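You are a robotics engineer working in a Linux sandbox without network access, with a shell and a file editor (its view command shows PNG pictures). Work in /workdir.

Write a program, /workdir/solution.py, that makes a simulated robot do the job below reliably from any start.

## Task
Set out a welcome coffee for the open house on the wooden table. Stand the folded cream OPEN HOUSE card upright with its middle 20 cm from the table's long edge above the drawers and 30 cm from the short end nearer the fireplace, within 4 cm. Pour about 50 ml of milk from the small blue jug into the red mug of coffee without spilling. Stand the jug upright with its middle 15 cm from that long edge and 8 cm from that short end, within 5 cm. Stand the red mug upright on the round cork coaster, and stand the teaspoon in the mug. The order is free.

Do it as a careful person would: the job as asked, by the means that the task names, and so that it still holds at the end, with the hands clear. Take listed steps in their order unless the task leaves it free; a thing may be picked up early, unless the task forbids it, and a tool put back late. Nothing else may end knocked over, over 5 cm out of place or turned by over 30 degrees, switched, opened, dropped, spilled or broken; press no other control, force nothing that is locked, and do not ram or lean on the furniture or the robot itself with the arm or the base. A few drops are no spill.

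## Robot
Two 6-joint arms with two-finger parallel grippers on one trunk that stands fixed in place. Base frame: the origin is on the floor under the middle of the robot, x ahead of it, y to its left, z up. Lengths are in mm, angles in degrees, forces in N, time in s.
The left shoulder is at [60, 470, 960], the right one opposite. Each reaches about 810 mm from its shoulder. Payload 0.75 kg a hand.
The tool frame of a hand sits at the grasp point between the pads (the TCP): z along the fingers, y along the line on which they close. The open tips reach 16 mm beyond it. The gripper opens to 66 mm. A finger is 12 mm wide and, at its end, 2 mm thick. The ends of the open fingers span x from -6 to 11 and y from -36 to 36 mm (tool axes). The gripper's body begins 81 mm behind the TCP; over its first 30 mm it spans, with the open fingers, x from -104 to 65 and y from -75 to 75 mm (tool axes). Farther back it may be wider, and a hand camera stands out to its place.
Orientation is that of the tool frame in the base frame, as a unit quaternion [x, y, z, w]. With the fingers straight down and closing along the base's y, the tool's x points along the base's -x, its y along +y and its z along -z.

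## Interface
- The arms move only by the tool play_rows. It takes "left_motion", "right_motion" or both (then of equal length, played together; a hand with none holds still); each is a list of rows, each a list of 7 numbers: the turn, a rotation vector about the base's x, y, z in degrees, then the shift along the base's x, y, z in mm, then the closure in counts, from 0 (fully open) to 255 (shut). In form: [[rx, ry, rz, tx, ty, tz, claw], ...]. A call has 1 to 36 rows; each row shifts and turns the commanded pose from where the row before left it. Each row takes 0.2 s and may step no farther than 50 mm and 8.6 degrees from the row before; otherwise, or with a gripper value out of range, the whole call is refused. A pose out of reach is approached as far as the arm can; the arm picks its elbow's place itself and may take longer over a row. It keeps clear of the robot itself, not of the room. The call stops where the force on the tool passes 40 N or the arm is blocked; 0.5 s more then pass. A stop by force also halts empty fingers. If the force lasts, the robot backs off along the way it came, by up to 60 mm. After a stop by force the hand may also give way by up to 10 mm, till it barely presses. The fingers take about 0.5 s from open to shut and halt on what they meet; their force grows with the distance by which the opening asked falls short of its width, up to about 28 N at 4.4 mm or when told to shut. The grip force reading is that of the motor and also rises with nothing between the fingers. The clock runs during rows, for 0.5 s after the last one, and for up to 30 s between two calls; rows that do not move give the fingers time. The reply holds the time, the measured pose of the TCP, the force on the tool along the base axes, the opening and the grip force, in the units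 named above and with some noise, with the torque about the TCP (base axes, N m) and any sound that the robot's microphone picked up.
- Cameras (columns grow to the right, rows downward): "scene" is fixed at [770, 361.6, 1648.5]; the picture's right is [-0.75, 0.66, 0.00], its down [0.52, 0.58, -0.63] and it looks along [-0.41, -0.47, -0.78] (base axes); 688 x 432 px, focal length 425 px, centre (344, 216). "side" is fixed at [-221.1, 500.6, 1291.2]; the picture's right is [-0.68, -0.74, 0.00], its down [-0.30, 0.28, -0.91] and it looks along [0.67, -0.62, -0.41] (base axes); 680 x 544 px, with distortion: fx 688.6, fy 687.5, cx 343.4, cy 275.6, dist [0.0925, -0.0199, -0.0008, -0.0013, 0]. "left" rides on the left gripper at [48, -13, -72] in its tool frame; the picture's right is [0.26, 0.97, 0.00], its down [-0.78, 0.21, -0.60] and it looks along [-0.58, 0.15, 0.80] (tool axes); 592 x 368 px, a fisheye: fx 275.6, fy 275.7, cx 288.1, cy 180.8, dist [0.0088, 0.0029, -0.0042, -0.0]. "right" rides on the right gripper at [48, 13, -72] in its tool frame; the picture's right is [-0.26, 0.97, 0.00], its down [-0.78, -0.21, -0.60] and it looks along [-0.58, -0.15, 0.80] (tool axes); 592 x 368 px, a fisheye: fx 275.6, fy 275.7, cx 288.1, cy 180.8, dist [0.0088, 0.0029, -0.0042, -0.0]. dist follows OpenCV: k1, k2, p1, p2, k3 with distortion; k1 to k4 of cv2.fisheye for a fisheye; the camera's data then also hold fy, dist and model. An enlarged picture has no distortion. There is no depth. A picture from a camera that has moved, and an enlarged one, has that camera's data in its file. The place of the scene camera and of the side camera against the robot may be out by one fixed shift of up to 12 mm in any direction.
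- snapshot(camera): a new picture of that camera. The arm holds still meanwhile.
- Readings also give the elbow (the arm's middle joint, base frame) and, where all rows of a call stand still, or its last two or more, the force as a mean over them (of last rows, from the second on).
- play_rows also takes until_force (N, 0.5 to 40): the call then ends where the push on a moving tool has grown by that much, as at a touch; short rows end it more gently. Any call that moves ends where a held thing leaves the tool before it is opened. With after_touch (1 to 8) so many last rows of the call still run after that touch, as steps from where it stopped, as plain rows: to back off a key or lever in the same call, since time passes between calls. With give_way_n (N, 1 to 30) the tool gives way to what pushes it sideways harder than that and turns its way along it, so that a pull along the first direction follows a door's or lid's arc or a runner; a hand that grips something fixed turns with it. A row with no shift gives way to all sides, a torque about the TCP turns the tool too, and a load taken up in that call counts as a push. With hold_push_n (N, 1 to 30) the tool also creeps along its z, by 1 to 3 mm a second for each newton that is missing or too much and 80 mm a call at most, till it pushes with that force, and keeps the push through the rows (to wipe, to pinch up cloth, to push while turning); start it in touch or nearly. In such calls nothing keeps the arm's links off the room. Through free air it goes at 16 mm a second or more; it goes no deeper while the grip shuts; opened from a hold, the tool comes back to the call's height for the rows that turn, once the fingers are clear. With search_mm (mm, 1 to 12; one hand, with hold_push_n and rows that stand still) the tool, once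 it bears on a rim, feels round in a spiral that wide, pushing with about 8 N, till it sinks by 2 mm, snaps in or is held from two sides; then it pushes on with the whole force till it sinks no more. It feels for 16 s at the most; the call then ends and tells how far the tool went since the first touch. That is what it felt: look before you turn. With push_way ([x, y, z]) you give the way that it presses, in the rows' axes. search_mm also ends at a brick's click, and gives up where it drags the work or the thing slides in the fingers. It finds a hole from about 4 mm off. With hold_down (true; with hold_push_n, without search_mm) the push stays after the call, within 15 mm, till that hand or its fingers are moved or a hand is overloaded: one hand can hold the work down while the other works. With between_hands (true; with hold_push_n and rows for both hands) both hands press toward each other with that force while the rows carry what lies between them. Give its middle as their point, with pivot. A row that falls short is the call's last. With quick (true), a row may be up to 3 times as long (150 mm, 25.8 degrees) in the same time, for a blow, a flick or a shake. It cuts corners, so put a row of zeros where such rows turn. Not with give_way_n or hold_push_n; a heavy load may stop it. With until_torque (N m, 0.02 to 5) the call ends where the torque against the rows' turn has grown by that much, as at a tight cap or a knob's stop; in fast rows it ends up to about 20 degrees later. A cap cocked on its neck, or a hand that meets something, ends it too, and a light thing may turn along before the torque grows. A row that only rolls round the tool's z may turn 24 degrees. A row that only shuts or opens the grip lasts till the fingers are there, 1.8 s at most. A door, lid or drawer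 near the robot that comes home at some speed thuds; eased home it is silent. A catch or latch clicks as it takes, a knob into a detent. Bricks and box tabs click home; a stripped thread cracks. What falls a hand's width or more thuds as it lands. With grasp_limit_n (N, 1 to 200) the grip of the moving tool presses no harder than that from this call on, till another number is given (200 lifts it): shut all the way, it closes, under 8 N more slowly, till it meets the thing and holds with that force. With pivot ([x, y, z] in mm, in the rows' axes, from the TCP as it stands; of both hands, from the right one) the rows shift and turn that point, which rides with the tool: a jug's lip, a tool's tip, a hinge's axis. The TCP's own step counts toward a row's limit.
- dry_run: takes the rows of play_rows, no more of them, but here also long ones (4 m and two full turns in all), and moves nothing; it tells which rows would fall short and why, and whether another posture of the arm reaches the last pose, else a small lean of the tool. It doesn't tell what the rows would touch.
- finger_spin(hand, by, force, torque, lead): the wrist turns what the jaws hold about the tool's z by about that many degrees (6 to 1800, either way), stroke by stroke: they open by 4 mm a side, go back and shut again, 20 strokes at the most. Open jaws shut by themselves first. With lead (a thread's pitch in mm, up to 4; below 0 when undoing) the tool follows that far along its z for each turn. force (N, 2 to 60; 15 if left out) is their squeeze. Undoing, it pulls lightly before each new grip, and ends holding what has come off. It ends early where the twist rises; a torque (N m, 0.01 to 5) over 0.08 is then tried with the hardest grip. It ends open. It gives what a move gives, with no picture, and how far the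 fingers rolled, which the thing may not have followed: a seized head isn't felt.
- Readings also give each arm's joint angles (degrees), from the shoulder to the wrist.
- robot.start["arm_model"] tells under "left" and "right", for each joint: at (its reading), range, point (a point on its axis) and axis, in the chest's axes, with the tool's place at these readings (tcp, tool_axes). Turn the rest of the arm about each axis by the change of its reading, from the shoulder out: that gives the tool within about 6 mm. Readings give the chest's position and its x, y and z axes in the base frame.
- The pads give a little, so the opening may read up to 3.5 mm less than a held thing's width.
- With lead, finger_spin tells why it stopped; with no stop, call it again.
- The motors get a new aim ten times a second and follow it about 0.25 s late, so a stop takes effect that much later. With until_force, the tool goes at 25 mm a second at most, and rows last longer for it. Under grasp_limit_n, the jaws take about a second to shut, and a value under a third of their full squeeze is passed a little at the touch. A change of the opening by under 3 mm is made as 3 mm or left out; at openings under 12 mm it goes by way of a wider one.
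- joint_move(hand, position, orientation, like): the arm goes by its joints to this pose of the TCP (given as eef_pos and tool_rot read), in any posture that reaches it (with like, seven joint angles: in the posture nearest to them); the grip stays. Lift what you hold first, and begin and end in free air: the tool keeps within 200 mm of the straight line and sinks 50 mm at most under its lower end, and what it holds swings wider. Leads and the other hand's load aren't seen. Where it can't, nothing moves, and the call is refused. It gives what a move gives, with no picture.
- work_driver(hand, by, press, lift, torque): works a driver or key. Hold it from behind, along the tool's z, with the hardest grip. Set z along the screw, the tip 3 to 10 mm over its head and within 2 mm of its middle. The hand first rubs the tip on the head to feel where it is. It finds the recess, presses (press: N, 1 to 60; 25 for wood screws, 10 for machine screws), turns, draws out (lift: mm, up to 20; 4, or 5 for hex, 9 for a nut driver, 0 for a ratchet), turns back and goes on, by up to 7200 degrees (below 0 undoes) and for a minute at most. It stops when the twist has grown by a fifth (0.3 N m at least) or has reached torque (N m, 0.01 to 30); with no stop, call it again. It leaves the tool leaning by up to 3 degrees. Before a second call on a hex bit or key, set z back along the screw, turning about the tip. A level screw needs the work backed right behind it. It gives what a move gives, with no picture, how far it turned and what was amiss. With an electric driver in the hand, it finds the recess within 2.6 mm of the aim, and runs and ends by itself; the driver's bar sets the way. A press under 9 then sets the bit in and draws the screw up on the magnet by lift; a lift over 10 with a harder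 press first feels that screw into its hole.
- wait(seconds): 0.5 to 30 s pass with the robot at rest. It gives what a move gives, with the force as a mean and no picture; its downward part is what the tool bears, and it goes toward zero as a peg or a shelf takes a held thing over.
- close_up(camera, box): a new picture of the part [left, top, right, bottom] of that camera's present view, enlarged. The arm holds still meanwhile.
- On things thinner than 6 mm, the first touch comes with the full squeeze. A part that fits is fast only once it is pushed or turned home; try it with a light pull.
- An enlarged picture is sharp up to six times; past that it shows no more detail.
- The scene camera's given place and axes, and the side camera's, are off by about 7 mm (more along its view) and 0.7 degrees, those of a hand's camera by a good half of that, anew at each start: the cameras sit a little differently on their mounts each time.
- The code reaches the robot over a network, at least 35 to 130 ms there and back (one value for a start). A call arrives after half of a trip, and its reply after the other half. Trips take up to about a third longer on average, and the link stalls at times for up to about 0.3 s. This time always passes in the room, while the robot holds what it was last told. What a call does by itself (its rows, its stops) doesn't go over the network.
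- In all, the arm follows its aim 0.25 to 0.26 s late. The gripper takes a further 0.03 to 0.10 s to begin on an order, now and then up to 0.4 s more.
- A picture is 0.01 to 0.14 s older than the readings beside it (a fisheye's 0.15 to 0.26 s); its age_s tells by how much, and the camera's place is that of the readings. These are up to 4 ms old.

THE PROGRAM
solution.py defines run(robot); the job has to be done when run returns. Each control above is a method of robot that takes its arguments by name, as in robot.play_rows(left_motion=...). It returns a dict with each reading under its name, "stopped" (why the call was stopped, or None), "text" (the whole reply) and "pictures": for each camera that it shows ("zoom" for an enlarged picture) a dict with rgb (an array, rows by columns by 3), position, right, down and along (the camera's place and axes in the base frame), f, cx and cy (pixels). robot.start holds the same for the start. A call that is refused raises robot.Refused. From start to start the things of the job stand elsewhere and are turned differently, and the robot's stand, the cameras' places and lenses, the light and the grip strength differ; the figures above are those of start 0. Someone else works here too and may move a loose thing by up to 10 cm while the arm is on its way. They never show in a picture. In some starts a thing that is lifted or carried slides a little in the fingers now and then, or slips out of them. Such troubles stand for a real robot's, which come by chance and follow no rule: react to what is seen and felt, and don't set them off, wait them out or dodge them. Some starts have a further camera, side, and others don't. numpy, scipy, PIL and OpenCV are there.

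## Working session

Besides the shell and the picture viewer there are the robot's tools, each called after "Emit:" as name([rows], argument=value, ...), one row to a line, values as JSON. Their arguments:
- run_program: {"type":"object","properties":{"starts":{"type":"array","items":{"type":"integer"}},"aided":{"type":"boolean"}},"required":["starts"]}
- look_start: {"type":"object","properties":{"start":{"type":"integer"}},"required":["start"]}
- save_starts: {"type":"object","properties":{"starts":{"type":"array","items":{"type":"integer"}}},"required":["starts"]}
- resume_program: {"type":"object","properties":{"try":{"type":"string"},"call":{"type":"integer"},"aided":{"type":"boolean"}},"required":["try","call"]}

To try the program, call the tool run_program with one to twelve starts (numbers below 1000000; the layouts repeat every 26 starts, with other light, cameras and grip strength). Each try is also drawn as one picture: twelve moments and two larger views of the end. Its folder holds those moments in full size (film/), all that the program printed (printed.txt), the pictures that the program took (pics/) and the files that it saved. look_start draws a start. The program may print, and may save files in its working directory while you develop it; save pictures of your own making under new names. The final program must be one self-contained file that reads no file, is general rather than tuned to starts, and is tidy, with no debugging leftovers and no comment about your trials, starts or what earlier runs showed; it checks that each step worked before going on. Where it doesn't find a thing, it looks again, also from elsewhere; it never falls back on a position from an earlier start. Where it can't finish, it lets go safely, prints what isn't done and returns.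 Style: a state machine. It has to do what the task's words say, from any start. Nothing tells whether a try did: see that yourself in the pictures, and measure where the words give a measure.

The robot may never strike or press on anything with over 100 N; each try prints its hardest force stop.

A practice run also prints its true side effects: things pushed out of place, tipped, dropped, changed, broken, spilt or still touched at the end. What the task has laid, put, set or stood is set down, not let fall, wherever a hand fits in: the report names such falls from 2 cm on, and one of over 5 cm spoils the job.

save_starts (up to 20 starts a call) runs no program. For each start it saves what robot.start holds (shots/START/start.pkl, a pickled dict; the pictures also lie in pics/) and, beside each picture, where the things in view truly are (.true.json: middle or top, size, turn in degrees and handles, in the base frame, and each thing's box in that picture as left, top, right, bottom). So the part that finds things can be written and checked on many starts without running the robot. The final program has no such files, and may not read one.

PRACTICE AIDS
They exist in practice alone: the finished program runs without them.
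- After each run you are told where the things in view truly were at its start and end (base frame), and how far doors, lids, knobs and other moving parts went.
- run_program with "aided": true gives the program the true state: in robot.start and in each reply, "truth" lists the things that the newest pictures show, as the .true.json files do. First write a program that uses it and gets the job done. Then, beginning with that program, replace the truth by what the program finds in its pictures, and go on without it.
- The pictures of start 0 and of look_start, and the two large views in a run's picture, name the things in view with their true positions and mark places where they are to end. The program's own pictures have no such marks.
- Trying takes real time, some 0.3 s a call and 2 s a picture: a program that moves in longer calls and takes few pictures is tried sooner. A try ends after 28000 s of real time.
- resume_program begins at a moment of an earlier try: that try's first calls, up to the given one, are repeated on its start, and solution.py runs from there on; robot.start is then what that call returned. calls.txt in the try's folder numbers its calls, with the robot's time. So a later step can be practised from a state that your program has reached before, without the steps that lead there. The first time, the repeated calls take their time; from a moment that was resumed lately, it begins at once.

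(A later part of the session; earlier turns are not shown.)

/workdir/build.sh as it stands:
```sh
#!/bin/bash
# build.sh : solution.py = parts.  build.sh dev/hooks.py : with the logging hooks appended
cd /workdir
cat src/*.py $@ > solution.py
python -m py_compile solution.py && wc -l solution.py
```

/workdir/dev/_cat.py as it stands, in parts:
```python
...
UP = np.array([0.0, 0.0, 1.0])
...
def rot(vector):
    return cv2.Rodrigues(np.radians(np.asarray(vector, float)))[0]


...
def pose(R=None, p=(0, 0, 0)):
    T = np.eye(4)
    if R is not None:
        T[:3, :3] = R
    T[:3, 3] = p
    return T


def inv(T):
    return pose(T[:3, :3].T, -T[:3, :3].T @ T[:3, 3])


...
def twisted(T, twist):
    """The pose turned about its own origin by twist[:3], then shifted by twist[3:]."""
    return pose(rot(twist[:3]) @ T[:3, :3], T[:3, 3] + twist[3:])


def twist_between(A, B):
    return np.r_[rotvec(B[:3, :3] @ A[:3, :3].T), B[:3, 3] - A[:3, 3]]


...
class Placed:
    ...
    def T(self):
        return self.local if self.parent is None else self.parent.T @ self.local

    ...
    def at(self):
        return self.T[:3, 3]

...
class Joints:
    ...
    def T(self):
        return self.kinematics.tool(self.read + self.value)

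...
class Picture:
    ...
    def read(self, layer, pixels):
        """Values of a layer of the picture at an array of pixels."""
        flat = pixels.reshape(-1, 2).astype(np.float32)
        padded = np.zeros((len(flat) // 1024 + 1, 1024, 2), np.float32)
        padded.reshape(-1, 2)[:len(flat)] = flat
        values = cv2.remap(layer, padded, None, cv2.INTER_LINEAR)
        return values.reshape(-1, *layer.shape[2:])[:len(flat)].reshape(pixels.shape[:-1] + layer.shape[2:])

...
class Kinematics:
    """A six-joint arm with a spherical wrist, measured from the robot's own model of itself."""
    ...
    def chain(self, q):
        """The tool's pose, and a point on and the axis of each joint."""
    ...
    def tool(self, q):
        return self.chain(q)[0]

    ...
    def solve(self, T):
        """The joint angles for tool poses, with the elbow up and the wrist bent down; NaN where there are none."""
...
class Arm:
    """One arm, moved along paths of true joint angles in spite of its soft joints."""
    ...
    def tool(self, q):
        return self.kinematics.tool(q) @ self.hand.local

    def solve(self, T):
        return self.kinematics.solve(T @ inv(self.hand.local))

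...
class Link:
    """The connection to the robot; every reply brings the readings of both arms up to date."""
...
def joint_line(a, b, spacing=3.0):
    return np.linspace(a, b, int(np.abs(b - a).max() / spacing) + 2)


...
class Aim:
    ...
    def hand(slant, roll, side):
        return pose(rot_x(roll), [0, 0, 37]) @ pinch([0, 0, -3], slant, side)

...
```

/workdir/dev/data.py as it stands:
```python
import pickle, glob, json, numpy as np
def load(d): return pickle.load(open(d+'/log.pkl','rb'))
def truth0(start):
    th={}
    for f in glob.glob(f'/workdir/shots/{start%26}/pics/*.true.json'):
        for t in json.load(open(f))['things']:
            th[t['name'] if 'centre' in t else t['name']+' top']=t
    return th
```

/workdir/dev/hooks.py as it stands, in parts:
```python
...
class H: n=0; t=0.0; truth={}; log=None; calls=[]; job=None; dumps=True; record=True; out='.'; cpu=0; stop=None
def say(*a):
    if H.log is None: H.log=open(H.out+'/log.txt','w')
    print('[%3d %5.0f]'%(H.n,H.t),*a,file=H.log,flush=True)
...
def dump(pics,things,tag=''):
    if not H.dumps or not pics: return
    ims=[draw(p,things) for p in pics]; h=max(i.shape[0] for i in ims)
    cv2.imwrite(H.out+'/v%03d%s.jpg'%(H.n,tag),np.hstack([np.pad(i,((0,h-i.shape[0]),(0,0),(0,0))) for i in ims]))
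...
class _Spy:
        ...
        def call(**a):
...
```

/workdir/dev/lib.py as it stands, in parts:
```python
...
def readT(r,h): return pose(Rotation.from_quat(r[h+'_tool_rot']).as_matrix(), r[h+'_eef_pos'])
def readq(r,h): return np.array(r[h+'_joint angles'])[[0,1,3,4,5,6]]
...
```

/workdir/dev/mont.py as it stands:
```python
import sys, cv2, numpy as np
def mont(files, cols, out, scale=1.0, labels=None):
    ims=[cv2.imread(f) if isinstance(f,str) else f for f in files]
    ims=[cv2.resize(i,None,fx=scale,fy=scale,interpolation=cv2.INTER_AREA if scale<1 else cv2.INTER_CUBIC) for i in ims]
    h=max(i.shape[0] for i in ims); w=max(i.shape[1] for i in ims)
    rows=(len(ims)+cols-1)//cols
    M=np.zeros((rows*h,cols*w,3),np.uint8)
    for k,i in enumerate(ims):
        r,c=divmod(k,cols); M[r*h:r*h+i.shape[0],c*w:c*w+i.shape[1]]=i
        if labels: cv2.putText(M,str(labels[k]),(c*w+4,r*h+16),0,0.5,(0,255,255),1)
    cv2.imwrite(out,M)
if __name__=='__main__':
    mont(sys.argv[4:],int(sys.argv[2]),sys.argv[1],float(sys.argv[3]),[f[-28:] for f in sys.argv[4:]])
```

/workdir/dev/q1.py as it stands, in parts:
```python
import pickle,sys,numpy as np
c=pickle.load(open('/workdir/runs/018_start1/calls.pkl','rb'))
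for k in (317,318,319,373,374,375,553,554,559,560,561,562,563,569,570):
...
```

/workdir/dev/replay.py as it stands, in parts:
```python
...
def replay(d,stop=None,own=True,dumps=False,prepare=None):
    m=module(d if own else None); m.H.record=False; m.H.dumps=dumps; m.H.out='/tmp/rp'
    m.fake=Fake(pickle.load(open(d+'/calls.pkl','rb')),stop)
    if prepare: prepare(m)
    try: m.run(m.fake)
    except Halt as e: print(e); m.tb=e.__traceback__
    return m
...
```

View /workdir/m1.png

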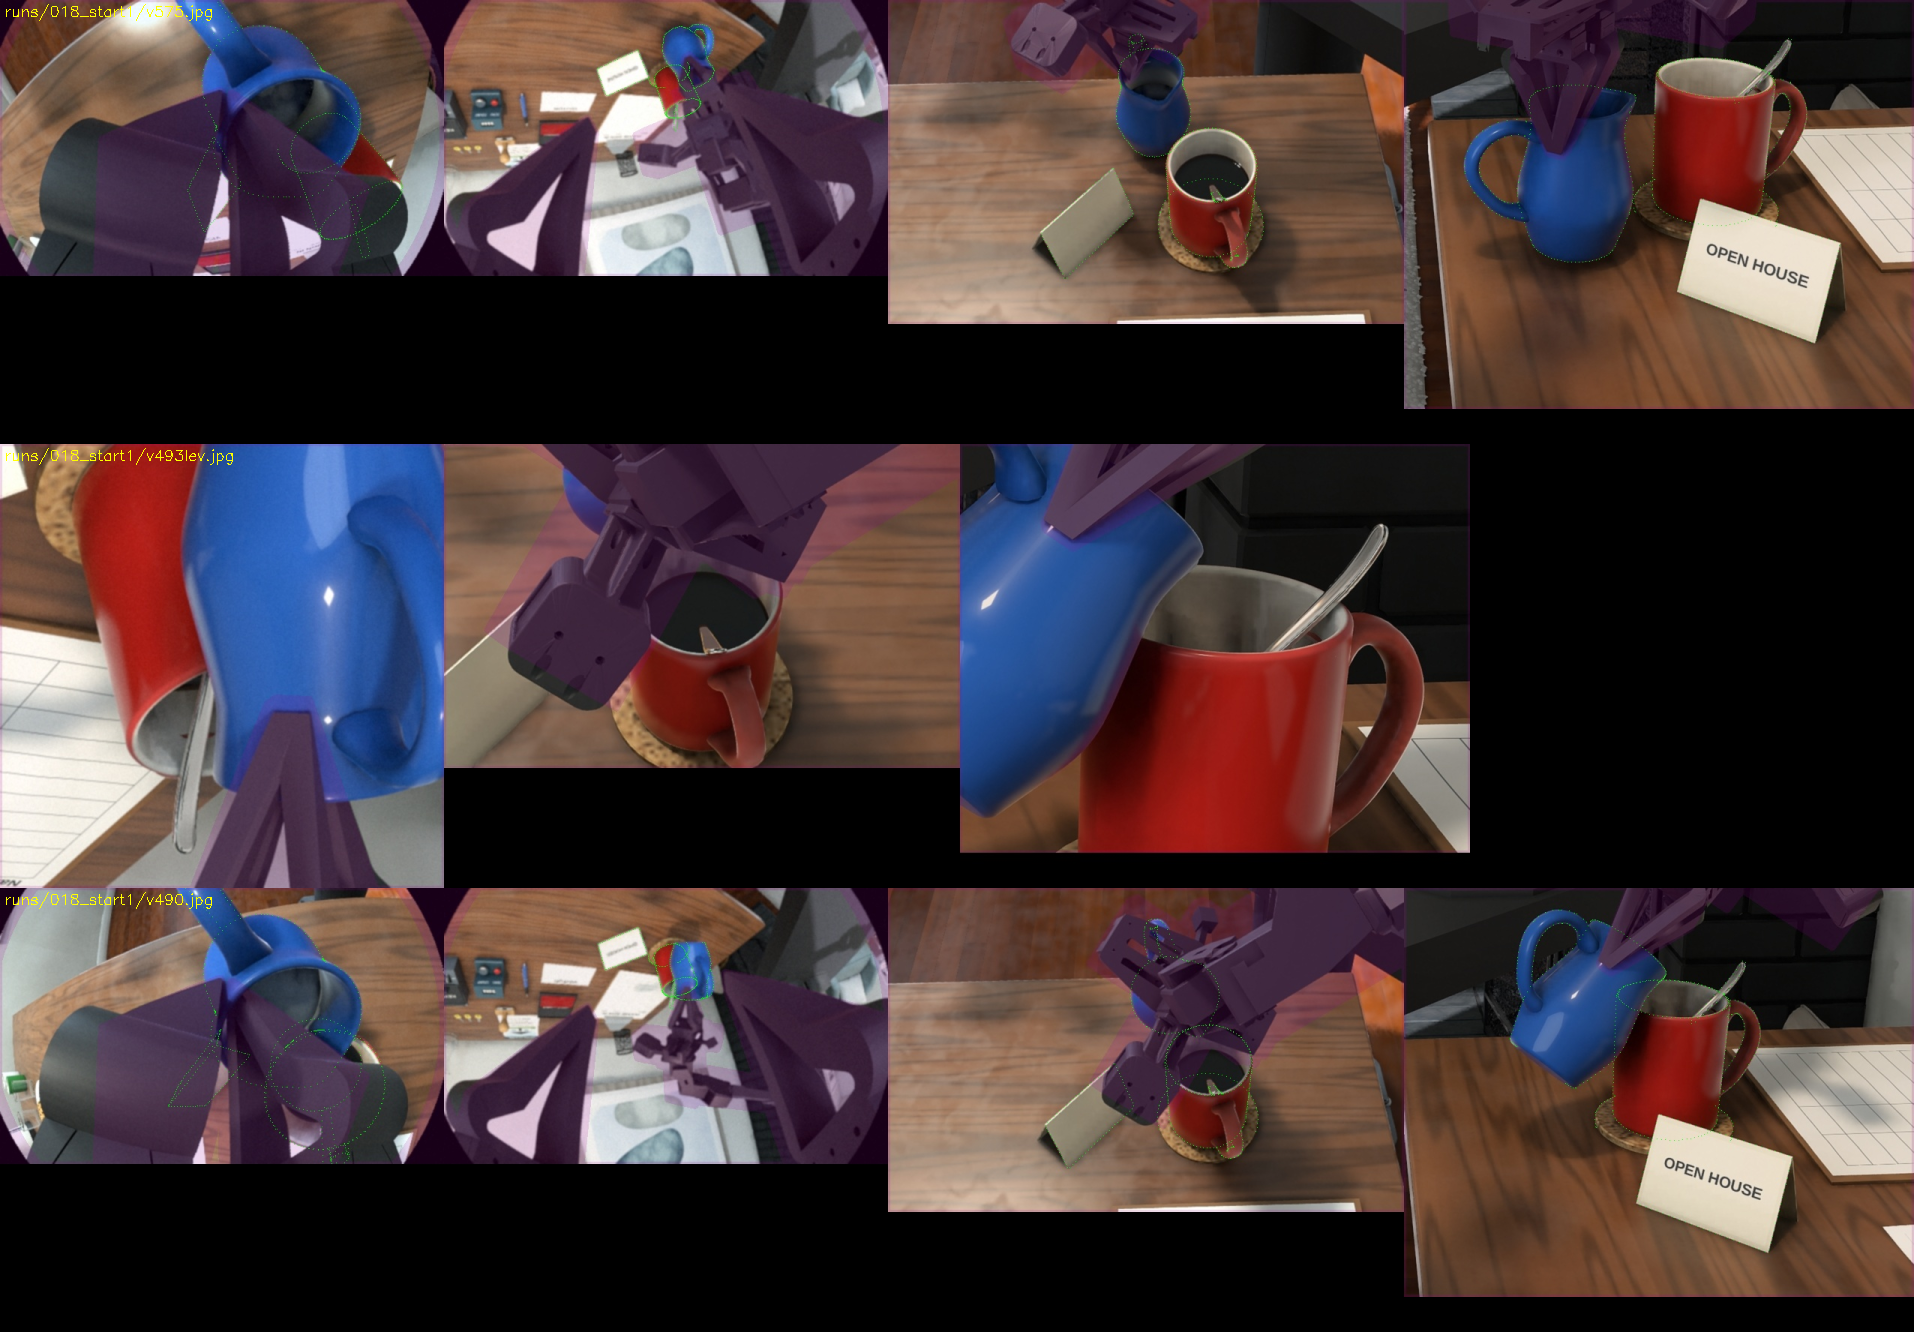

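```bash
cd /workdir/dev && ls -la ../runs/018_start1/calls.pkl && cat > q2.py <<'EOF'
from replay import *
import resource
def prep(m):
    old=m.Arm.play
    def play(arm,commands,still=0,**o):
        q0=arm.joints.read.copy(); old(arm,commands,still,**o)
        if arm.name=='left' and (495<m.H.n<577 or 60<m.H.n<135):
            np.set_printoptions(precision=2,suppress=True,linewidth=250)
            print(m.H.n,sys._getframe(1).f_code.co_name[:6],len(commands),'dq',arm.joints.read-q0,'c-r',arm.command-arm.joints.read,'lead',arm.lead[:,1:3].T.ravel(),'z %.1f'%arm.hand.at[2])
    m.Arm.play=play
m=replay('/workdir/runs/018_start1',577,prepare=prep)
print(resource.getrusage(0).ru_maxrss/1e3)
EOF
OMP_NUM_THREADS=1 python q2.py > o2.txt; awk '$1>525' o2.txt | cut -c1-190
```

```text
-rw-r--r-- 1 agent agent 128774446 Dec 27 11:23 ../runs/018_start1/calls.pkl
lift: the left arm was stopped: stopped in row 6 (left hand): the held thing left the tool; the commanded pose is now the measured one
carry: the left arm was stopped: stopped in row 8 (left hand): the held thing left the tool; the commanded pose is now the measured one
pour: the level in the mug is not to be seen
527 settle 2 dq [0.1 0.  0.  0.  0.  0. ] c-r [ 0.22 -5.26  5.65 -0.39 -5.91 -0.15] lead [-2.1 -4.7  2.7  1.8] z 880.4
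528 settle 2 dq [0. 0. 0. 0. 0. 0.] c-r [ 0.22 -5.26  5.65 -0.39 -5.91 -0.15] lead [-2.1 -4.7  2.7  1.8] z 880.4
529 settle 2 dq [ 0.  -0.1 -0.1  0.   0.   0. ] c-r [ 0.22 -5.16  5.75 -0.39 -5.91 -0.15] lead [-2.1 -4.7  2.7  1.8] z 881.9
530 settle 2 dq [0. 0. 0. 0. 0. 0.] c-r [ 0.22 -5.16  5.75 -0.39 -5.91 -0.15] lead [-2.1 -4.7  2.7  1.8] z 881.9
531 settle 2 dq [ 0.   0.  -0.1  0.   0.   0. ] c-r [ 0.22 -5.16  5.85 -0.39 -5.91 -0.15] lead [-2.1 -4.7  2.7  1.8] z 882.4
532 settle 2 dq [ 0.  -0.1  0.   0.   0.   0. ] c-r [ 0.22 -5.06  5.85 -0.39 -5.91 -0.15] lead [-2.1 -4.7  2.7  1.8] z 883.4
533 relax 1 dq [ 0.   0.  -0.1  0.   0.1  0. ] c-r [ 0.18 -4.41  5.72 -0.25 -5.86 -0.03] lead [-2.1 -4.7  2.7  1.8] z 883.9
539 follow 5 dq [ 0.  -0.1 -0.6  0.3  0.3  0.5] c-r [-0.03 -4.69  6.13 -0.27 -5.88 -0.18] lead [-2.1 -4.7  2.7  1.8] z 888.3
541 settle 2 dq [0. 0. 0. 0. 0. 0.] c-r [-0.03 -4.69  6.13 -0.27 -5.88 -0.18] lead [-2.1  -4.69  2.7   1.8 ] z 888.3
542 settle 2 dq [0. 0. 0. 0. 0. 0.] c-r [-0.03 -4.69  6.13 -0.27 -5.88 -0.18] lead [-2.1  -4.69  2.7   1.8 ] z 888.3
543 settle 2 dq [ 0.  -0.1  0.   0.   0.   0. ] c-r [-0.03 -4.59  6.13 -0.27 -5.88 -0.18] lead [-2.1  -4.69  2.7   1.8 ] z 889.3
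544 settle 2 dq [0.  0.3 0.2 0.  0.  0. ] c-r [-0.03 -2.29  5.93 -0.27 -5.88 -0.18] lead [-2.1  -4.69  2.7   1.8 ] z 885.3
545 settle 2 dq [0.  0.1 0.  0.  0.  0. ] c-r [-0.03 -4.97  5.93 -0.27 -5.88 -0.18] lead [-2.1  -4.69  2.7   1.8 ] z 884.4
546 settle 2 dq [ 0.  -0.1  0.   0.   0.   0. ] c-r [-0.03 -4.89  5.93 -0.27 -5.88 -0.18] lead [-2.1 -4.7  2.7  1.8] z 885.3
547 follow 6 dq [-0.1  0.7  1.8 -0.3 -2.2 -0.4] c-r [ 0.01 -2.24  5.45 -0.42 -5.74 -0.28] lead [-2.1 -4.7  2.7  1.8] z 869.2
549 settle 2 dq [ 0.   0.  -0.4  0.   0.3  0. ] c-r [ 0.01 -4.94  5.75 -0.42 -6.04 -0.28] lead [-2.1 -4.7  2.7  1.8] z 869.8
550 settle 2 dq [ 0.  -0.1 -0.1  0.   0.   0. ] c-r [ 0.01 -4.84  5.85 -0.42 -6.04 -0.28] lead [-2.1 -4.7  2.7  1.8] z 871.3
551 settle 2 dq [0.  0.  0.  0.  0.1 0. ] c-r [ 0.01 -4.84  5.85 -0.42 -6.14 -0.28] lead [-2.1 -4.7  2.7  1.8] z 871.3
552 settle 2 dq [ 0.   0.  -0.1  0.   0.   0. ] c-r [ 0.01 -4.84  5.95 -0.42 -6.14 -0.28] lead [-2.1 -4.7  2.7  1.8] z 871.8
553 settle 2 dq [ 0.  -0.1  0.   0.   0.   0. ] c-r [ 0.01 -4.74  5.95 -0.42 -6.14 -0.28] lead [-2.1 -4.7  2.7  1.8] z 872.8
554 settle 2 dq [0. 0. 0. 0. 0. 0.] c-r [ 0.01 -4.74  5.95 -0.42 -6.14 -0.28] lead [-2.1 -4.7  2.7  1.8] z 872.8
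555 follow 11 dq [ 0.1  0.3  1.6  0.4 -2.1  0.2] c-r [ 0.26 -1.96  5.01 -0.4  -5.18 -0.09] lead [-2.1 -4.7  2.7  1.8] z 861.6
556 relax 1 dq [ 0.   0.1 -0.2  0.   0.3  0. ] c-r [ 0.17 -2.71  4.98 -0.28 -5.33 -0.16] lead [-2.1 -4.7  2.7  1.8] z 861.6
562 follow 7 dq [-0.1  0.5 -0.5  0.   0.2  0. ] c-r [ 0.09 -2.35  5.52 -0.65 -5.68  0.07] lead [-2.1 -4.7  2.7  1.8] z 858.4
563 relax 1 dq [0.  0.  0.1 0.  0.  0. ] c-r [ 0.17 -3.    5.19 -0.47 -5.53 -0.08] lead [-2.1 -4.7  2.7  1.8] z 857.9
569 follow 7 dq [ 0.1  0.   0.2  0.  -0.3 -0.3] c-r [ 0.34 -4.33  5.39 -0.64 -5.66 -0.02] lead [-2.1 -4.7  2.7  1.8] z 857.2
570 relax 1 dq [0.  0.  0.1 0.  0.  0. ] c-r [ 0.24 -3.68  5.06 -0.46 -5.51 -0.16] lead [-2.1 -4.7  2.7  1.8] z 856.7
576 set_fi 0 dq [ 0.   0.  -0.1  0.   0.1  0. ] c-r [ 0.24 -3.68  5.16 -0.46 -5.61 -0.16] lead [-2.1 -4.7  2.7  1.8] z 857.6
stop at 577
```

```bash
cd /workdir/dev && sed -i 's/(495<m.H.n<577 or 60<m.H.n<135)/True/; s/,577,/,None,/' q2.py && OMP_NUM_THREADS=1 python q2.py > o2.txt; tail -1 o2.txt; awk '$2=="follow" && $1>280' o2.txt | cut -c1-190 | sed 's/dq \[[^]]*\]//' 
```

```text
374.5
284 follow 25  c-r [ 0.15  0.42  0.83 -0.16  0.06  0.31] lead [ 0.05 -2.48  0.91  0.36] z 1109.3
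289 follow 24  c-r [ 0.38 -0.52  1.03 -0.95 -2.23  0.44] lead [ 0.05 -2.48  0.91  0.36] z 865.4
294 follow 5  c-r [ 0.1  -0.95  2.11 -0.81 -2.42  0.67] lead [ 0.05 -2.48  0.91  0.36] z 829.6
306 follow 7  c-r [ 0.25 -0.72  1.31 -1.01 -2.35  1.26] lead [-0.84 -3.57  1.81  1.35] z 809.8
320 follow 10  c-r [ 0.13 -2.76  1.15  0.01 -0.52  0.04] lead [-0.48 -3.35  1.54  0.91] z 896.9
326 follow 24  c-r [-1.99 -3.31  4.18  1.29 -3.46 -1.81] lead [-0.48 -2.76  1.54  1.15] z 1118.8
331 follow 24  c-r [ 0.01  0.95 -0.48  0.08  0.28 -0.37] lead [-0.48 -2.76  1.54  1.15] z 874.1
336 follow 6  c-r [-0.22  0.76 -0.45  0.1   0.32 -0.15] lead [-0.48 -2.76  1.54  1.15] z 838.1
343 follow 7  c-r [-0.1   1.06 -1.19  0.07  0.53 -0.27] lead [ 1.   -2.76  1.54 -0.86] z 808.4
355 follow 3  c-r [-0.17 -0.83 -0.56  0.02  0.34 -0.11] lead [ 0.88 -1.8  -0.53 -1.43] z 811.5
359 follow 6  c-r [-0.14 -1.77 -0.89  0.15  0.9  -0.3 ] lead [ 0.88 -1.68 -0.42 -0.78] z 828.6
366 follow 7  c-r [-0.1  -1.71 -0.24 -0.32  0.78  0.11] lead [ 0.88 -1.77 -0.42 -0.89] z 832.0
376 follow 10  c-r [ 0.13 -2.39  1.02  0.16 -0.55 -0.01] lead [ 1.04 -1.71 -0.28 -0.89] z 887.8
382 follow 25  c-r [-0.87 -1.41  4.26  1.05 -3.79 -0.91] lead [ 1.04 -2.39  1.02 -0.89] z 1111.9
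394 follow 15  c-r [-0.25  0.85  2.13  1.74 -3.47 -1.82] lead [ 1.04 -2.39  1.02 -0.89] z 914.3
399 follow 6  c-r [-0.6   1.04  1.96  1.84 -3.45 -2.05] lead [ 1.04 -2.39  1.02 -0.89] z 879.4
411 follow 7  c-r [-0.75  1.31  1.66  2.2  -3.24 -2.35] lead [ 1.13 -0.89  1.96  1.28] z 850.0
420 follow 6  c-r [-0.56 -1.6   1.26  2.08 -3.01 -2.15] lead [ 1.19 -0.92  1.66  1.17] z 866.8
429 follow 25  c-r [-0.49 -0.6   2.37  0.84 -4.16 -0.82] lead [ 1.19 -1.68  1.66  1.26] z 864.8
443 follow 25  c-r [-0.13 -1.86  3.97 -0.43 -4.68  0.06] lead [-0.68 -3.35  2.7   1.8 ] z 875.0
458 follow 42  c-r [-0.3  -1.07  3.79  2.07 -3.76 -3.04] lead [-1.86 -4.7   2.7   1.8 ] z 924.9
476 follow 8  c-r [-0.36 -0.97  3.62  2.63 -3.46 -3.19] lead [-1.18 -3.91  2.7   1.8 ] z 920.9
494 follow 30  c-r [ 0.38 -1.96  4.27 -0.49 -5.22  0.22] lead [-0.95 -3.91  2.7   1.8 ] z 878.5
511 follow 4  c-r [ 0.28 -2.37  5.05 -0.36 -5.42 -0.38] lead [-1.96 -4.7   2.7   1.8 ] z 891.7
525 follow 5  c-r [ 0.32 -2.66  5.65 -0.39 -5.91 -0.15] lead [-2.1 -4.7  2.7  1.8] z 880.4
539 follow 5  c-r [-0.03 -4.69  6.13 -0.27 -5.88 -0.18] lead [-2.1 -4.7  2.7  1.8] z 888.3
547 follow 6  c-r [ 0.01 -2.24  5.45 -0.42 -5.74 -0.28] lead [-2.1 -4.7  2.7  1.8] z 869.2
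555 follow 11  c-r [ 0.26 -1.96  5.01 -0.4  -5.18 -0.09] lead [-2.1 -4.7  2.7  1.8] z 861.6
562 follow 7  c-r [ 0.09 -2.35  5.52 -0.65 -5.68  0.07] lead [-2.1 -4.7  2.7  1.8] z 858.4
569 follow 7  c-r [ 0.34 -4.33  5.39 -0.64 -5.66 -0.02] lead [-2.1 -4.7  2.7  1.8] z 857.2
577 follow 10  c-r [ 0.24 -6.02  8.93 -0.38 -7.01 -0.3 ] lead [-2.1 -4.7  2.7  1.8] z 941.9
582 follow 16  c-r [-1.32 -2.85  3.76  1.04 -3.46 -1.32] lead [-2.1 -4.7  2.7  1.8] z 1123.1
595 follow 16  c-r [ 0.24 -1.97  5.13 -0.81 -5.83  0.76] lead [-2.1 -4.7  2.7  1.8] z 927.7
600 follow 7  c-r [ 0.15 -1.77  5.24 -0.96 -5.45  0.87] lead [-2.1 -4.7  2.7  1.8] z 890.5
612 follow 8  c-r [ 0.13 -1.23  4.79 -0.92 -5.29  1.02] lead [-1.55 -4.47  2.7   1.8 ] z 863.6
624 follow 5  c-r [ 0.53 -1.63  4.88 -1.14 -5.47  0.67] lead [-0.93 -4.36  2.7   1.8 ] z 860.8
633 follow 6  c-r [ 0.21 -5.34  5.16 -0.79 -5.51  0.46] lead [-1.12 -4.15  2.7   1.8 ] z 886.3
647 follow 4  c-r [ 0.08 -5.1   5.63 -0.96 -5.07  0.98] lead [-1.12 -4.7   2.7   1.8 ] z 900.3
661 follow 5  c-r [ 0.14 -4.75  5.05 -1.02 -5.01  0.95] lead [-1.12 -4.7   2.7   1.8 ] z 896.9
676 follow 42  c-r [-0.22 -1.34  3.98  1.29 -4.25 -2.17] lead [-1.73 -4.61  2.7   1.8 ] z 930.7
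694 follow 11  c-r [-0.33 -1.07  3.79  1.8  -3.43 -2.9 ] lead [-1.34 -4.22  2.7   1.8 ] z 931.1
712 follow 7  c-r [-0.53 -1.13  3.91  2.08 -3.09 -3.21] lead [-0.95 -3.94  2.7   1.8 ] z 929.4
730 follow 7  c-r [-0.35 -0.93  3.68  1.84 -2.71 -3.1 ] lead [-1.1  -3.72  2.7   1.8 ] z 932.3
748 follow 8  c-r [-0.53 -0.96  3.04  2.   -2.67 -3.41] lead [-1.07 -4.02  2.7   1.8 ] z 934.3
766 follow 6  c-r [-0.58 -0.68  3.35  2.14 -2.38 -3.54] lead [-0.69 -3.91  2.7   1.8 ] z 932.0
785 follow 47  c-r [ 0.3  -1.49  3.56 -0.85 -4.62  0.61] lead [-0.68 -3.91  2.7   1.8 ] z 886.4
802 follow 9  c-r [ 0.36 -3.58  4.17 -0.77 -5.21  0.89] lead [-1.8  -4.63  2.7   1.8 ] z 906.6
816 follow 10  c-r [-0.03 -3.07  3.78 -0.87 -5.08  0.6 ] lead [-0.7  -3.63  2.7   1.8 ] z 894.3
830 follow 4  c-r [-0.06 -2.7   3.35 -0.84 -5.12  0.49] lead [-0.55 -3.01  2.7   1.8 ] z 890.4
838 follow 4  c-r [ 0.18 -0.24  3.18 -1.02 -4.92  0.51] lead [-0.43 -2.88  2.7   1.8 ] z 874.8
846 follow 6  c-r [ 0.15 -0.39  3.21 -0.86 -5.02  0.55] lead [-0.25 -2.88  2.7   1.8 ] z 864.6
854 follow 10  c-r [ 0.35 -2.9   2.99 -0.86 -4.16  0.34] lead [-0.25 -2.88  2.7   1.8 ] z 930.3
859 follow 12  c-r [-1.72 -2.93  3.42  1.32 -3.85 -1.93] lead [-0.25 -2.9   2.7   1.8 ] z 1116.1
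```

```bash
cd /workdir/dev && cat > q3.py <<'EOF'
import pickle,sys,numpy as np
from scipy.spatial.transform import Rotation as R
np.set_printoptions(precision=1,suppress=True,linewidth=200)
c=pickle.load(open(sys.argv[1]+'/calls.pkl','rb'))
for hand in sys.argv[2:]:
  s=c[0][2]; p=np.array(s[hand+'_eef_pos']); r=R.from_quat(s[hand+'_tool_rot'])
  for k,(n,a,rep) in enumerate(c):
    rows=a.get(hand+'_motion')
    if not rows: continue
    for row in rows: r=R.from_rotvec(row[:3],degrees=True)*r; p=p+row[3:6]
    mp=np.array(rep[hand+'_eef_pos']); mr=R.from_quat(rep[hand+'_tool_rot'])
    extra=[x for x in rep['text'].split('\n') if not any(x.startswith(y) for y in ('t:','left_','right_','chest','left joints','right joints'))]
    if len(rows)>12 or extra: print(k,len(rows),'pos',mp,'cmd-meas',p-mp,(r*mr.inv()).as_rotvec(degrees=True),extra or '')
    if rep['stopped']: p,r=mp,mr
EOF
python q3.py ../runs/018_start1 left | cut -c1-250
```

```text
5 16 pos [396.3  86.9 964.9] cmd-meas [ 0.4 -2.8  0. ] [-1.6 -0.3  0.1] 
7 29 pos [377.8 274.  961.8] cmd-meas [ 1.2 -1.   7.5] [-0.5 -1.6 -0.4] 
9 36 pos [345.3 165.1 950.3] cmd-meas [ 1.4 -4.2 -1.3] [-0.9 -1.4 -1.2] 
24 36 pos [367.9 258.1 954.8] cmd-meas [-0.8  0.3  7.6] [-0.2 -1.5  0.1] 
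30 29 pos [392.6  92.4 970.5] cmd-meas [-0.1 -3.2 -0.3] [-1.4  0.  -0.1] 
35 16 pos [ 353.2  519.3 1119. ] cmd-meas [-4.7  1.4  0.3] [ 0.3 -0.5 -0.4] 
70 14 pos [486.6 252.5 835.2] cmd-meas [ 2.8 -1.9 -1.4] [ 0.3 -0.6 -0.6] 
109 31 pos [415.6  95.  996.8] cmd-meas [ 0.  -0.5 -1.1] [-0.6  0.4  0. ] 
122 16 pos [399.   77.2 890.1] cmd-meas [-0.3 -0.9 -1.7] [-0.7  0.9  0.2] 
137 18 pos [ 352.1  516.6 1121.4] cmd-meas [-4.3  1.   3.1] [ 0.4 -0.8 -0.1] 
141 16 pos [360.   93.1 919.3] cmd-meas [ 1.8 -4.1 -0.1] [-1.  -0.  -0.4] 
205 13 pos [ 353.2  518.4 1113.9] cmd-meas [-3.6  0.6  5.8] [ 0.6 -0.9 -0. ] 
209 36 pos [537.  150.7 919.7] cmd-meas [ 1.6 -4.3  3. ] [-0.2 -2.2 -0.7] 
283 36 pos [ 407.1  481.4 1110.4] cmd-meas [-7.2  3.   5.6] [ 0.6 -0.9  0.7] 
288 36 pos [494.4 149.6 926.5] cmd-meas [ 2.4 -3.4  1.5] [-0.5 -2.2 -0.7] 
318 7 pos [465.   40.6 833.4] cmd-meas [ 4.7 -4.7 28.7] [-2.9 -3.3 -0.4] ['stopped in row 6 (left hand): the held thing left the tool; the commanded pose is now the measured one']
325 36 pos [ 421.3  462.  1097.3] cmd-meas [-9.2  6.  -0.8] [-1.9 -2.   0.2] 
330 36 pos [490.8 139.1 935. ] cmd-meas [ 0.9 -0.3 -5.6] [-0.2  0.7 -0.7] 
374 8 pos [538.9 119.4 832.7] cmd-meas [ 1.2  2.4 -5.5] [0.7 0.6 0.2] ['stopped in row 8 (left hand): the held thing left the tool; the commanded pose is now the measured one']
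381 36 pos [ 402.2  478.3 1139.5] cmd-meas [-8.9  3.3 -3.9] [-1.4 -2.1  0.1] 
394 27 pos [242.  180.5 916.1] cmd-meas [ -3.6  -0.  -15.4] [-1.4  1.  -0.5] 
429 26 pos [336.1 124.4 868.2] cmd-meas [ 1.9  0.3 -6.8] [-2.4 -0.9  0.1] 
443 26 pos [435.9  86.4 879.1] cmd-meas [ 2.5  2.  -3.1] [-1.5 -2.   0.4] 
457 36 pos [453.8 126.5 932.2] cmd-meas [-0.8  2.   9.2] [-2.5 -3.2  1. ] 
494 31 pos [432.   86.4 882.2] cmd-meas [-0.3 -1.4 -3.7] [-1.6 -2.5  0.1] 
582 17 pos [ 349.4  516.8 1123.9] cmd-meas [-5.8  2.5 -5. ] [-0.5 -2.7 -0.1] 
595 17 pos [419.1  55.9 930.2] cmd-meas [ 0.5  0.2 -7.1] [-1.8 -2.2 -0.2] 
675 36 pos [445.1 132.7 938.4] cmd-meas [-2.1  2.7 -8.8] [-1.5 -1.6  0.7] 
784 36 pos [428.6 110.2 915.5] cmd-meas [-0.1 -0.3 -5.7] [-1.4 -2.4  0.3] 
859 13 pos [ 354.6  518.7 1117.2] cmd-meas [-4.2  4.4 -2.6] [-0.7 -3.5 -0.4] 
```

```bash
cd /workdir/dev && awk '$2=="follow" && $1<285' o2.txt | cut -c1-190 | sed 's/dq \[[^]]*\]//' ; cat > q4.py <<'EOF'
from lib import *
c=pickle.load(open('/workdir/runs/018_start1/calls.pkl','rb'))
s=c[0][2]; K=Kinematics(s['arm_model']['left'],s['chest position'])
np.set_printoptions(precision=2)
for k in (0,5,35,70,137,205,283,289,317,318,319,326,331,374,375,382,494,859):
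    r=c[k][2]
    if 'left_eef_pos' in r: print(k,readq(r,'left'),twist_between(K.tool(readq(r,'left')),readT(r,'left')))
EOF
python q4.py
```

```text
2 follow 7  c-r [ 0.  -1.4  0.8 -0.3  0.1  0. ] lead [ 0.9 -1.7 -0.3 -1.2] z 1115.1
5 follow 15  c-r [-0.04 -0.59  0.92  0.77 -1.72  0.13] lead [ 0.9 -1.7 -0.3 -1.2] z 965.2
7 follow 16  c-r [ 0.15 -1.15 -0.11 -0.05 -0.38 -0.19] lead [ 0.9 -1.7 -0.3 -1.2] z 961.8
10 follow 24  c-r [ 0.28 -0.11  0.74 -1.26 -2.19  1.08] lead [ 0.9 -1.7 -0.3 -1.2] z 962.9
12 follow 7  c-r [ 0.27 -0.59  1.18 -0.25 -1.79  0.84] lead [ 0.9 -1.7 -0.3 -1.2] z 966.9
14 follow 3  c-r [ 0.57 -3.49  3.38 -0.45 -2.99  1.14] lead [ 0.9 -1.7 -0.3 -1.2] z 971.1
19 follow 7  c-r [ 0.38 -2.21  1.32 -1.32 -2.02  1.16] lead [ 0.9 -1.7 -0.3 -1.2] z 969.5
25 follow 24  c-r [ 0.16 -1.26  0.1  -0.09  0.   -0.06] lead [ 0.9 -1.7 -0.3 -1.2] z 961.7
30 follow 16  c-r [-0.05 -0.32  0.46  0.91 -1.17 -0.04] lead [ 0.9 -1.7 -0.3 -1.2] z 966.3
35 follow 15  c-r [-0.2  -1.25  1.07 -0.25 -0.44 -0.61] lead [ 0.9 -1.7 -0.3 -1.2] z 1117.0
70 follow 13  c-r [ 0.38  0.56 -0.96 -0.56  0.01 -0.08] lead [ 0.9 -1.7 -0.3 -1.2] z 830.1
75 follow 5  c-r [ 0.05 -0.78 -0.71 -0.6   0.53  0.35] lead [ 0.9 -1.7 -0.3 -1.2] z 801.3
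86 follow 7  c-r [ 0.16  0.72 -0.46 -0.63 -0.21 -0.06] lead [ 0.54 -1.92 -0.52 -1.12] z 781.9
98 follow 5  c-r [ 0.49  0.84 -0.6  -0.64  0.35  0.24] lead [ 0.65 -1.67 -0.46 -1.28] z 774.1
100 follow 6  c-r [ 0.36 -1.96 -1.16 -0.24  0.54  0.12] lead [ 0.65 -1.67 -0.46 -1.28] z 792.5
108 follow 6  c-r [ 0.22 -1.85 -1.17 -0.2   0.73  0.04] lead [ 0.76 -1.85 -0.33 -1.16] z 845.0
109 follow 17  c-r [-0.03 -0.02 -0.07  0.55 -0.28  0.11] lead [ 0.76 -1.85 -0.33 -1.17] z 994.0
114 follow 7  c-r [-0.44 -0.28 -0.27  0.88  0.03  0.27] lead [ 0.76 -1.85 -0.33 -1.17] z 988.4
122 follow 15  c-r [-0.15  0.05 -0.32  1.03 -0.26 -0.09] lead [-0.31 -2.89  0.4  -0.27] z 886.3
126 follow 5  c-r [-0.1  -0.19 -0.01  0.76 -0.61  0.13] lead [ 0.01 -2.89 -0.24 -0.6 ] z 876.8
132 follow 10  c-r [-0.14 -0.22 -0.44  0.84  0.12  0.08] lead [ 0.01 -2.89 -0.24 -0.6 ] z 918.6
137 follow 17  c-r [-0.1  -1.27  0.48 -0.24 -0.17 -0.29] lead [-0.22 -2.89 -0.08 -0.44] z 1117.5
141 follow 15  c-r [-0.06  0.33 -0.56  0.58 -0.58 -0.53] lead [-0.22 -2.89 -0.08 -0.44] z 914.1
146 follow 6  c-r [-0.16  0.29  0.17  0.89 -0.36 -0.68] lead [-0.22 -2.89 -0.08 -0.44] z 880.5
156 follow 7  c-r [-0.13  0.13  0.47  1.   -0.77 -0.67] lead [ 0.51 -1.88 -0.08 -0.64] z 849.3
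162 follow 3  c-r [-0.12 -2.27  0.33  0.84 -0.45 -0.39] lead [ 0.13 -1.88  0.47 -0.64] z 845.9
168 follow 6  c-r [-0.36 -3.18 -0.94  0.97  0.05 -0.64] lead [ 0.34 -2.17 -0.01 -0.62] z 858.9
175 follow 9  c-r [-0.36 -2.79 -0.17  0.82 -0.34 -0.74] lead [ 0.34 -3.4  -0.01 -0.55] z 876.6
183 follow 9  c-r [-0.43 -2.62 -0.22  0.9  -0.23 -0.92] lead [-0.05 -2.98 -0.17 -0.66] z 877.4
190 follow 3  c-r [-0.37 -1.29 -0.77  0.75  0.08 -0.91] lead [ 0.01 -2.62 -0.22 -0.81] z 874.8
192 follow 4  c-r [-0.06 -0.08 -0.14  1.06 -0.29 -0.67] lead [ 0.01 -2.62 -0.22 -0.77] z 860.7
194 follow 5  c-r [-0.1   0.09  0.02  0.89 -0.69 -0.56] lead [-0.08 -2.62 -0.14 -0.77] z 855.0
200 follow 10  c-r [-0.19 -1.88 -0.51  0.88 -0.02 -0.7 ] lead [-0.08 -2.62 -0.14 -0.77] z 921.2
205 follow 12  c-r [ 0.05 -1.22 -0.02 -0.36  0.19  0.08] lead [-0.08 -1.88 -0.14 -0.51] z 1112.7
210 follow 25  c-r [ 0.17 -0.15  0.38 -2.09 -1.85  1.85] lead [-0.08 -1.88 -0.14 -0.51] z 850.1
215 follow 6  c-r [-0.06 -0.52  1.28 -2.72 -2.53  2.5 ] lead [-0.08 -1.88 -0.14 -0.51] z 823.6
227 follow 7  c-r [ 0.03 -0.19  0.52 -2.63 -1.39  2.43] lead [-0.31 -2.86  1.63  0.64] z 804.7
238 follow 6  c-r [ 0.11 -3.02  0.8  -2.19 -1.83  2.04] lead [-0.36 -2.92  1.41  0.36] z 829.6
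246 follow 6  c-r [ 0.46 -2.53  0.69 -2.39 -0.76  2.29] lead [-0.36 -3.01  1.51  0.8 ] z 828.2
254 follow 5  c-r [ 0.25 -2.55  0.87 -2.22 -0.68  2.22] lead [-0.1  -2.53  0.77  0.41] z 828.1
261 follow 3  c-r [ 0.35 -2.08  0.89 -2.59 -1.33  2.18] lead [-0.1  -2.55  0.87  0.41] z 827.0
266 follow 4  c-r [ 0.16  0.36  0.63 -2.82 -0.93  2.95] lead [-0.04 -2.55  0.89  0.34] z 815.1
272 follow 5  c-r [ 0.19  0.24  0.31 -2.94 -1.05  2.99] lead [ 0.05 -2.46  0.9   0.36] z 806.3
278 follow 10  c-r [ 0.51 -2.48  0.91 -2.12 -0.52  1.83] lead [ 0.05 -2.46  0.9   0.36] z 853.5
284 follow 25  c-r [ 0.15  0.42  0.83 -0.16  0.06  0.31] lead [ 0.05 -2.48  0.91  0.36] z 1109.3
0 [22.8 -0.3 85.9  0.1 94.8 22.7] [ 0.05  0.05 -0.01  0.15  0.45 -0.35]
5 [ 49.5  37.5  52.1  -2.1  96.2 139.3] [-0.02  0.01 -0.   -0.24 -0.27 -0.3 ]
35 [-10.4 -11.1  91.    1.3  99.7  -1.6] [ 0.09 -0.03  0.03 -0.11  0.01  0.26]
70 [ 28.8  47.5  61.2  -4.4  91.  -16.8] [ 0.04 -0.02 -0.03 -0.02 -0.46  0.15]
137 [-10.4 -12.2  91.7   2.   98.8  -1.2] [ 0.08 -0.05 -0.03  0.05  0.    0.49]
205 [-10.6 -11.2  92.1   1.9  98.8  -2.6] [ 0.   -0.06  0.09 -0.3   0.13  0.27]
283 [  4.3  -8.1  90.7 -10.8  88.3 -17. ] [-0.13  0.02  0.08 -0.04 -0.03  0.12]
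289 [  51.7   45.1   58.1  -13.7   69.5 -123.9] [-0.03  0.06  0.06 -0.05 -0.13  0.02]
317 [  50.4   51.4   57.2  -12.7   63.1 -125.9] [-0.06  0.08 -0.04 -0.12 -0.92  0.63]
318 [  50.4   50.1   55.4  -12.2   65.8 -126.7] [-0.05  0.02 -0.01  0.04 -0.31  0.35]
319 [  50.4   50.1   55.3  -12.2   65.8 -126.7] [ 0.03  0.08 -0.01 -0.17 -0.14 -0.11]
326 [ -8.2 -10.   89.7  -0.6 101.8   1.2] [ 0.08 -0.04  0.13 -0.24  0.19  0.17]
331 [  52.    43.1   60.4  -13.1   65.9 -124.9] [-0.05  0.05  0.11 -0.15  0.24 -0.56]
374 [  39.2   49.1   57.4   -9.9   62.3 -137.9] [-0.06  0.1   0.15  0.18  0.59 -0.04]
375 [  39.2   49.1   57.3   -9.9   62.4 -138. ] [ 0.04  0.1   0.13  0.15  0.66 -0.35]
382 [ -9.4  -8.1  89.1  -0.2 102.1  -0.3] [-0.04 -0.13  0.05 -0.09  0.18  0.46]
494 [44.6 42.3 59.3  3.5 80.  62.5] [-0.03 -0.05  0.11 -0.01  0.12  0.07]
859 [ -8.4 -10.5  90.7  -1.5 100.1   0.7] [ 0.04 -0.05  0.04  0.13  0.01  0.02]
```

```bash
cd /workdir/dev && cat > q5.py <<'EOF'
from lib import *
from scipy.optimize import least_squares
np.set_printoptions(precision=2)
def series(d,hand):
    c=pickle.load(open(d+'/calls.pkl','rb')); s=c[0][2]; K=Kinematics(s['arm_model'][hand],s['chest position'])
    T=K.tool(readq(s,hand)); q=readq(s,hand); seg=0; out=[]
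    for k,(n,a,r) in enumerate(c):
        if isinstance(r,str) or hand+'_eef_pos' not in r: continue
        rows=a.get(hand+'_motion'); q1=readq(r,hand)
        if rows:
            qs=[]
            for row in rows: T=twisted(T,np.array(row[:6])); qs.append(K.solve(T))
            last=qs[-1]-qs[max(-5,-len(qs))]
            if r['stopped']: T=K.tool(q1); seg+=1
            else: out.append((seg,T,q1,np.sign(q1-q)*(np.abs(q1-q)>0.5)*(np.sign(last)==np.sign(q1-q))*(len(rows)<36),r[hand+'_width']))
        q=q1
    return K,out
K,D=series(sys.argv[1],sys.argv[2])
ns=D[-1][0]+1
def grav(q):
    T,p,ax=K.chain(q); g=np.zeros(6)
    for j in range(1,6):
        for m,x,first_ in ((0.8,(p[1]+p[2])/2,1),(0.8,(p[2]+p[3])/2,2),(1.0,p[3]+0.4*(T[:3,3]-p[3]),5)):
            if j<=first_: g[j]+=m*ax[j]@np.cross(x-p[j],-UP)/300
    return g
G=np.array([grav(d[2]) for d in D]); S=np.array([d[3] for d in D]); Q=np.array([d[2] for d in D]); TT=np.array([d[1] for d in D]); seg=np.array([d[0] for d in D])
def res(x,full=False):
    half,kg=x[:6],x[6:12]; e=x[12:].reshape(ns,6); T=TT.copy()
    for s in range(ns): T[seg==s,:3,:3]=T[seg==s,:3,:3]@rot(e[s,:3]); T[seg==s,:3,3]+=e[s,3:]
    r=K.solve(T)-Q-kg*G-half*S
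    return r if full else np.r_[r[S!=0],0.001*x]
f=least_squares(res,np.zeros(12+6*ns),loss='soft_l1',f_scale=0.2); x=f.x
print('half',x[:6],'grav',x[6:12],'mean g',G.mean(0)); print(x[12:].reshape(ns,6)); r=res(x,True)
print('rms',[round(float(np.sqrt((r[S[:,j]!=0,j]**2).mean())),2) for j in range(6)],(S!=0).sum(0))
EOF
python q5.py ../runs/018_start1 left;  python q5.py ../runs/018_start1 right
```

```text
half [0.16 1.27 0.34 0.13 0.22 0.13] grav [ 0.   -0.55 -0.31 -3.13 -1.03 -0.  ] mean g [ 0.    2.9   1.32  0.   -0.01  0.  ]
[[ 0.33 -0.87 -0.13  0.72  0.36  5.27]
 [-1.4   1.26 -0.22  2.12 -4.14 13.49]
 [-1.04  1.07 -0.18  2.54 -2.87 13.73]]
rms [0.13, 0.36, 0.33, 0.2, 0.26, 0.21] [ 65  98  98  87 107  92]
half [0.16 1.07 0.69 0.04 0.19 0.15] grav [ 0.   -0.4  -0.28 -2.45 -0.   -0.  ] mean g [0.   2.8  1.43 0.02 0.06 0.  ]
[[-1.5  -0.6   0.01 -0.36 -0.33 11.06]]
rms [0.11, 0.26, 0.25, 0.2, 0.23, 0.2] [13 13 12 13 13 13]
```

```bash
cd /workdir && cat > dev/e10.py <<'EOF'
from scipy.spatial.transform import Rotation
def run(robot):
    robot=_Spy(robot); link=Link(robot)
    try:
      for arm in link.arms:
        def sync(q):
            T=arm.kinematics.tool(q); r0=arm.joints.read.copy(); t0=H.t
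            r=link.call('joint_move',hand=arm.name,position=T[:3,3].tolist(),orientation=Rotation.from_matrix(T[:3,:3]).as_quat().tolist(),like=np.insert(q,2,0).tolist())
            arm.command=q.copy(); say('sync',arm.name,'asked',q-r0,'went',arm.joints.read-r0,'%.1f s'%(H.t-t0),r['text'].split('\n')[-1])
        def wiggle():
            for s in (1,-1):
                arm.play([arm.command+s*np.array([2,2,-2,2,2,2])*k for k in (1,2,2.5)],still=1); say(' c-r',(arm.command-arm.joints.read).round(2).tolist())
        def tour():
            for q6,sh in ((0,0),(-130,8),(130,16)):
                goal=np.array([10,sh,80-sh,0,90,q6],float); arm.play(joint_line(arm.command,goal,7)[1:],still=1); wiggle()
        sync(arm.joints.read.copy()); tour()
        try: arm.play(joint_line(arm.command,arm.command-[0,12,0,0,0,0],1)[1:],until_force=0.5)
        except Trouble as t: say(t)
        sync(arm.joints.read+[0,-1.5,-0.4,0,0,0]); tour()
        arm.play(joint_line(arm.command,np.array([-10,-10,90,0,100,0.]),7)[1:])
    finally: pickle.dump(H.calls,open('calls.pkl','wb'))
EOF
./build.sh dev/hooks.py dev/e10.py
python - <<'EOF'
s=open('/workdir/dev/q5.py').read()
s=s.replace("        if rows:\n","        if n=='joint_move' and a['hand']==hand: T=pose(Rotation.from_quat(a['orientation']).as_matrix(),a['position']); seg+=1\n        if rows:\n")
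open('/workdir/dev/q5.py','w').write(s)
EOF
```

```text
2367 solution.py
```

Emit:
run_program(starts=[1,2], aided=true)

```text
start 1: the program ran to its end; ended at 117 s after 48 calls; force stops 0; side effects: none; picture: runs/019_start1/film.png
truly, at the start (base frame, mm): open house sign middle [521.0, -9.0, 788.0], turned -14.0 degrees; milk jug middle [257.0, 185.0, 810.0], turned 131.0 degrees; mug middle [388.0, 71.0, 807.0], turned 53.0 degrees; coaster top [453.0, 198.0, 766.0], turned 45.0 degrees; teaspoon middle [431.0, 304.0, 767.0], turned 135.0 degrees; coffee mug top [378.0, 57.0, 767.0], turned 53.0 degrees; coaster middle [453.0, 198.0, 763.0], turned 45.0 degrees; sign-in sheet middle [603.0, 377.0, 763.0], its own corners [[428.0, 355.0, 763.0], [581.0, 202.0, 764.0], [778.0, 399.0, 764.0], [626.0, 552.0, 764.0]], 100% lying open; clipboard middle [615.0, 389.0, 769.0], turned 45.0 degrees
truly, at the end (base frame, mm): open house sign middle [521.0, -9.0, 788.0], turned -14.0 degrees; milk jug middle [257.0, 185.0, 810.0], turned 131.0 degrees; mug middle [388.0, 71.0, 807.0], turned 53.0 degrees; coaster top [453.0, 198.0, 766.0], turned 45.0 degrees; teaspoon middle [431.0, 304.0, 767.0], turned 135.0 degrees; coffee mug top [378.0, 57.0, 767.0], turned 53.0 degrees; sign-in sheet middle [603.0, 377.0, 763.0], its own corners [[428.0, 355.0, 763.0], [581.0, 202.0, 764.0], [778.0, 399.0, 764.0], [626.0, 552.0, 764.0]], 100% lying open
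truly, parts that move: clipboard clip turns from -6 (shut) to 28 (open) degrees: -4.5 at the start, -4.5 to -4.5 on the way, -4.5 at the end; ink pad lid turns from 0 (shut) to 178 (open) degrees: 178 at the start, 178 to 178 on the way, 178 at the end

start 2: the program ran to its end; ended at 117 s after 48 calls; force stops 0; side effects: none; picture: runs/019_start2/film.png
truly, at the start (base frame, mm): open house sign middle [468.0, 35.0, 788.0], turned 46.0 degrees; milk jug middle [345.0, 232.0, 810.0], turned 45.0 degrees; mug middle [401.0, 114.0, 807.0], turned 52.0 degrees; coaster top [488.0, 233.0, 766.0], turned 45.0 degrees; teaspoon middle [467.0, 339.0, 767.0], turned 135.0 degrees; coffee mug top [390.0, 100.0, 767.0], turned 52.0 degrees; coaster middle [488.0, 233.0, 763.0], turned 45.0 degrees
truly, at the end (base frame, mm): open house sign middle [468.0, 35.0, 788.0], turned 46.0 degrees; milk jug middle [345.0, 232.0, 810.0], turned 45.0 degrees; mug middle [401.0, 114.0, 807.0], turned 52.0 degrees; coaster top [488.0, 233.0, 766.0], turned 45.0 degrees; teaspoon middle [467.0, 339.0, 767.0], turned 135.0 degrees; coffee mug top [390.0, 100.0, 767.0], turned 52.0 degrees
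truly, parts that move: clipboard clip turns from -6 (shut) to 28 (open) degrees: -4.5 at the start, -4.5 to -4.5 on the way, -4.5 at the end
```

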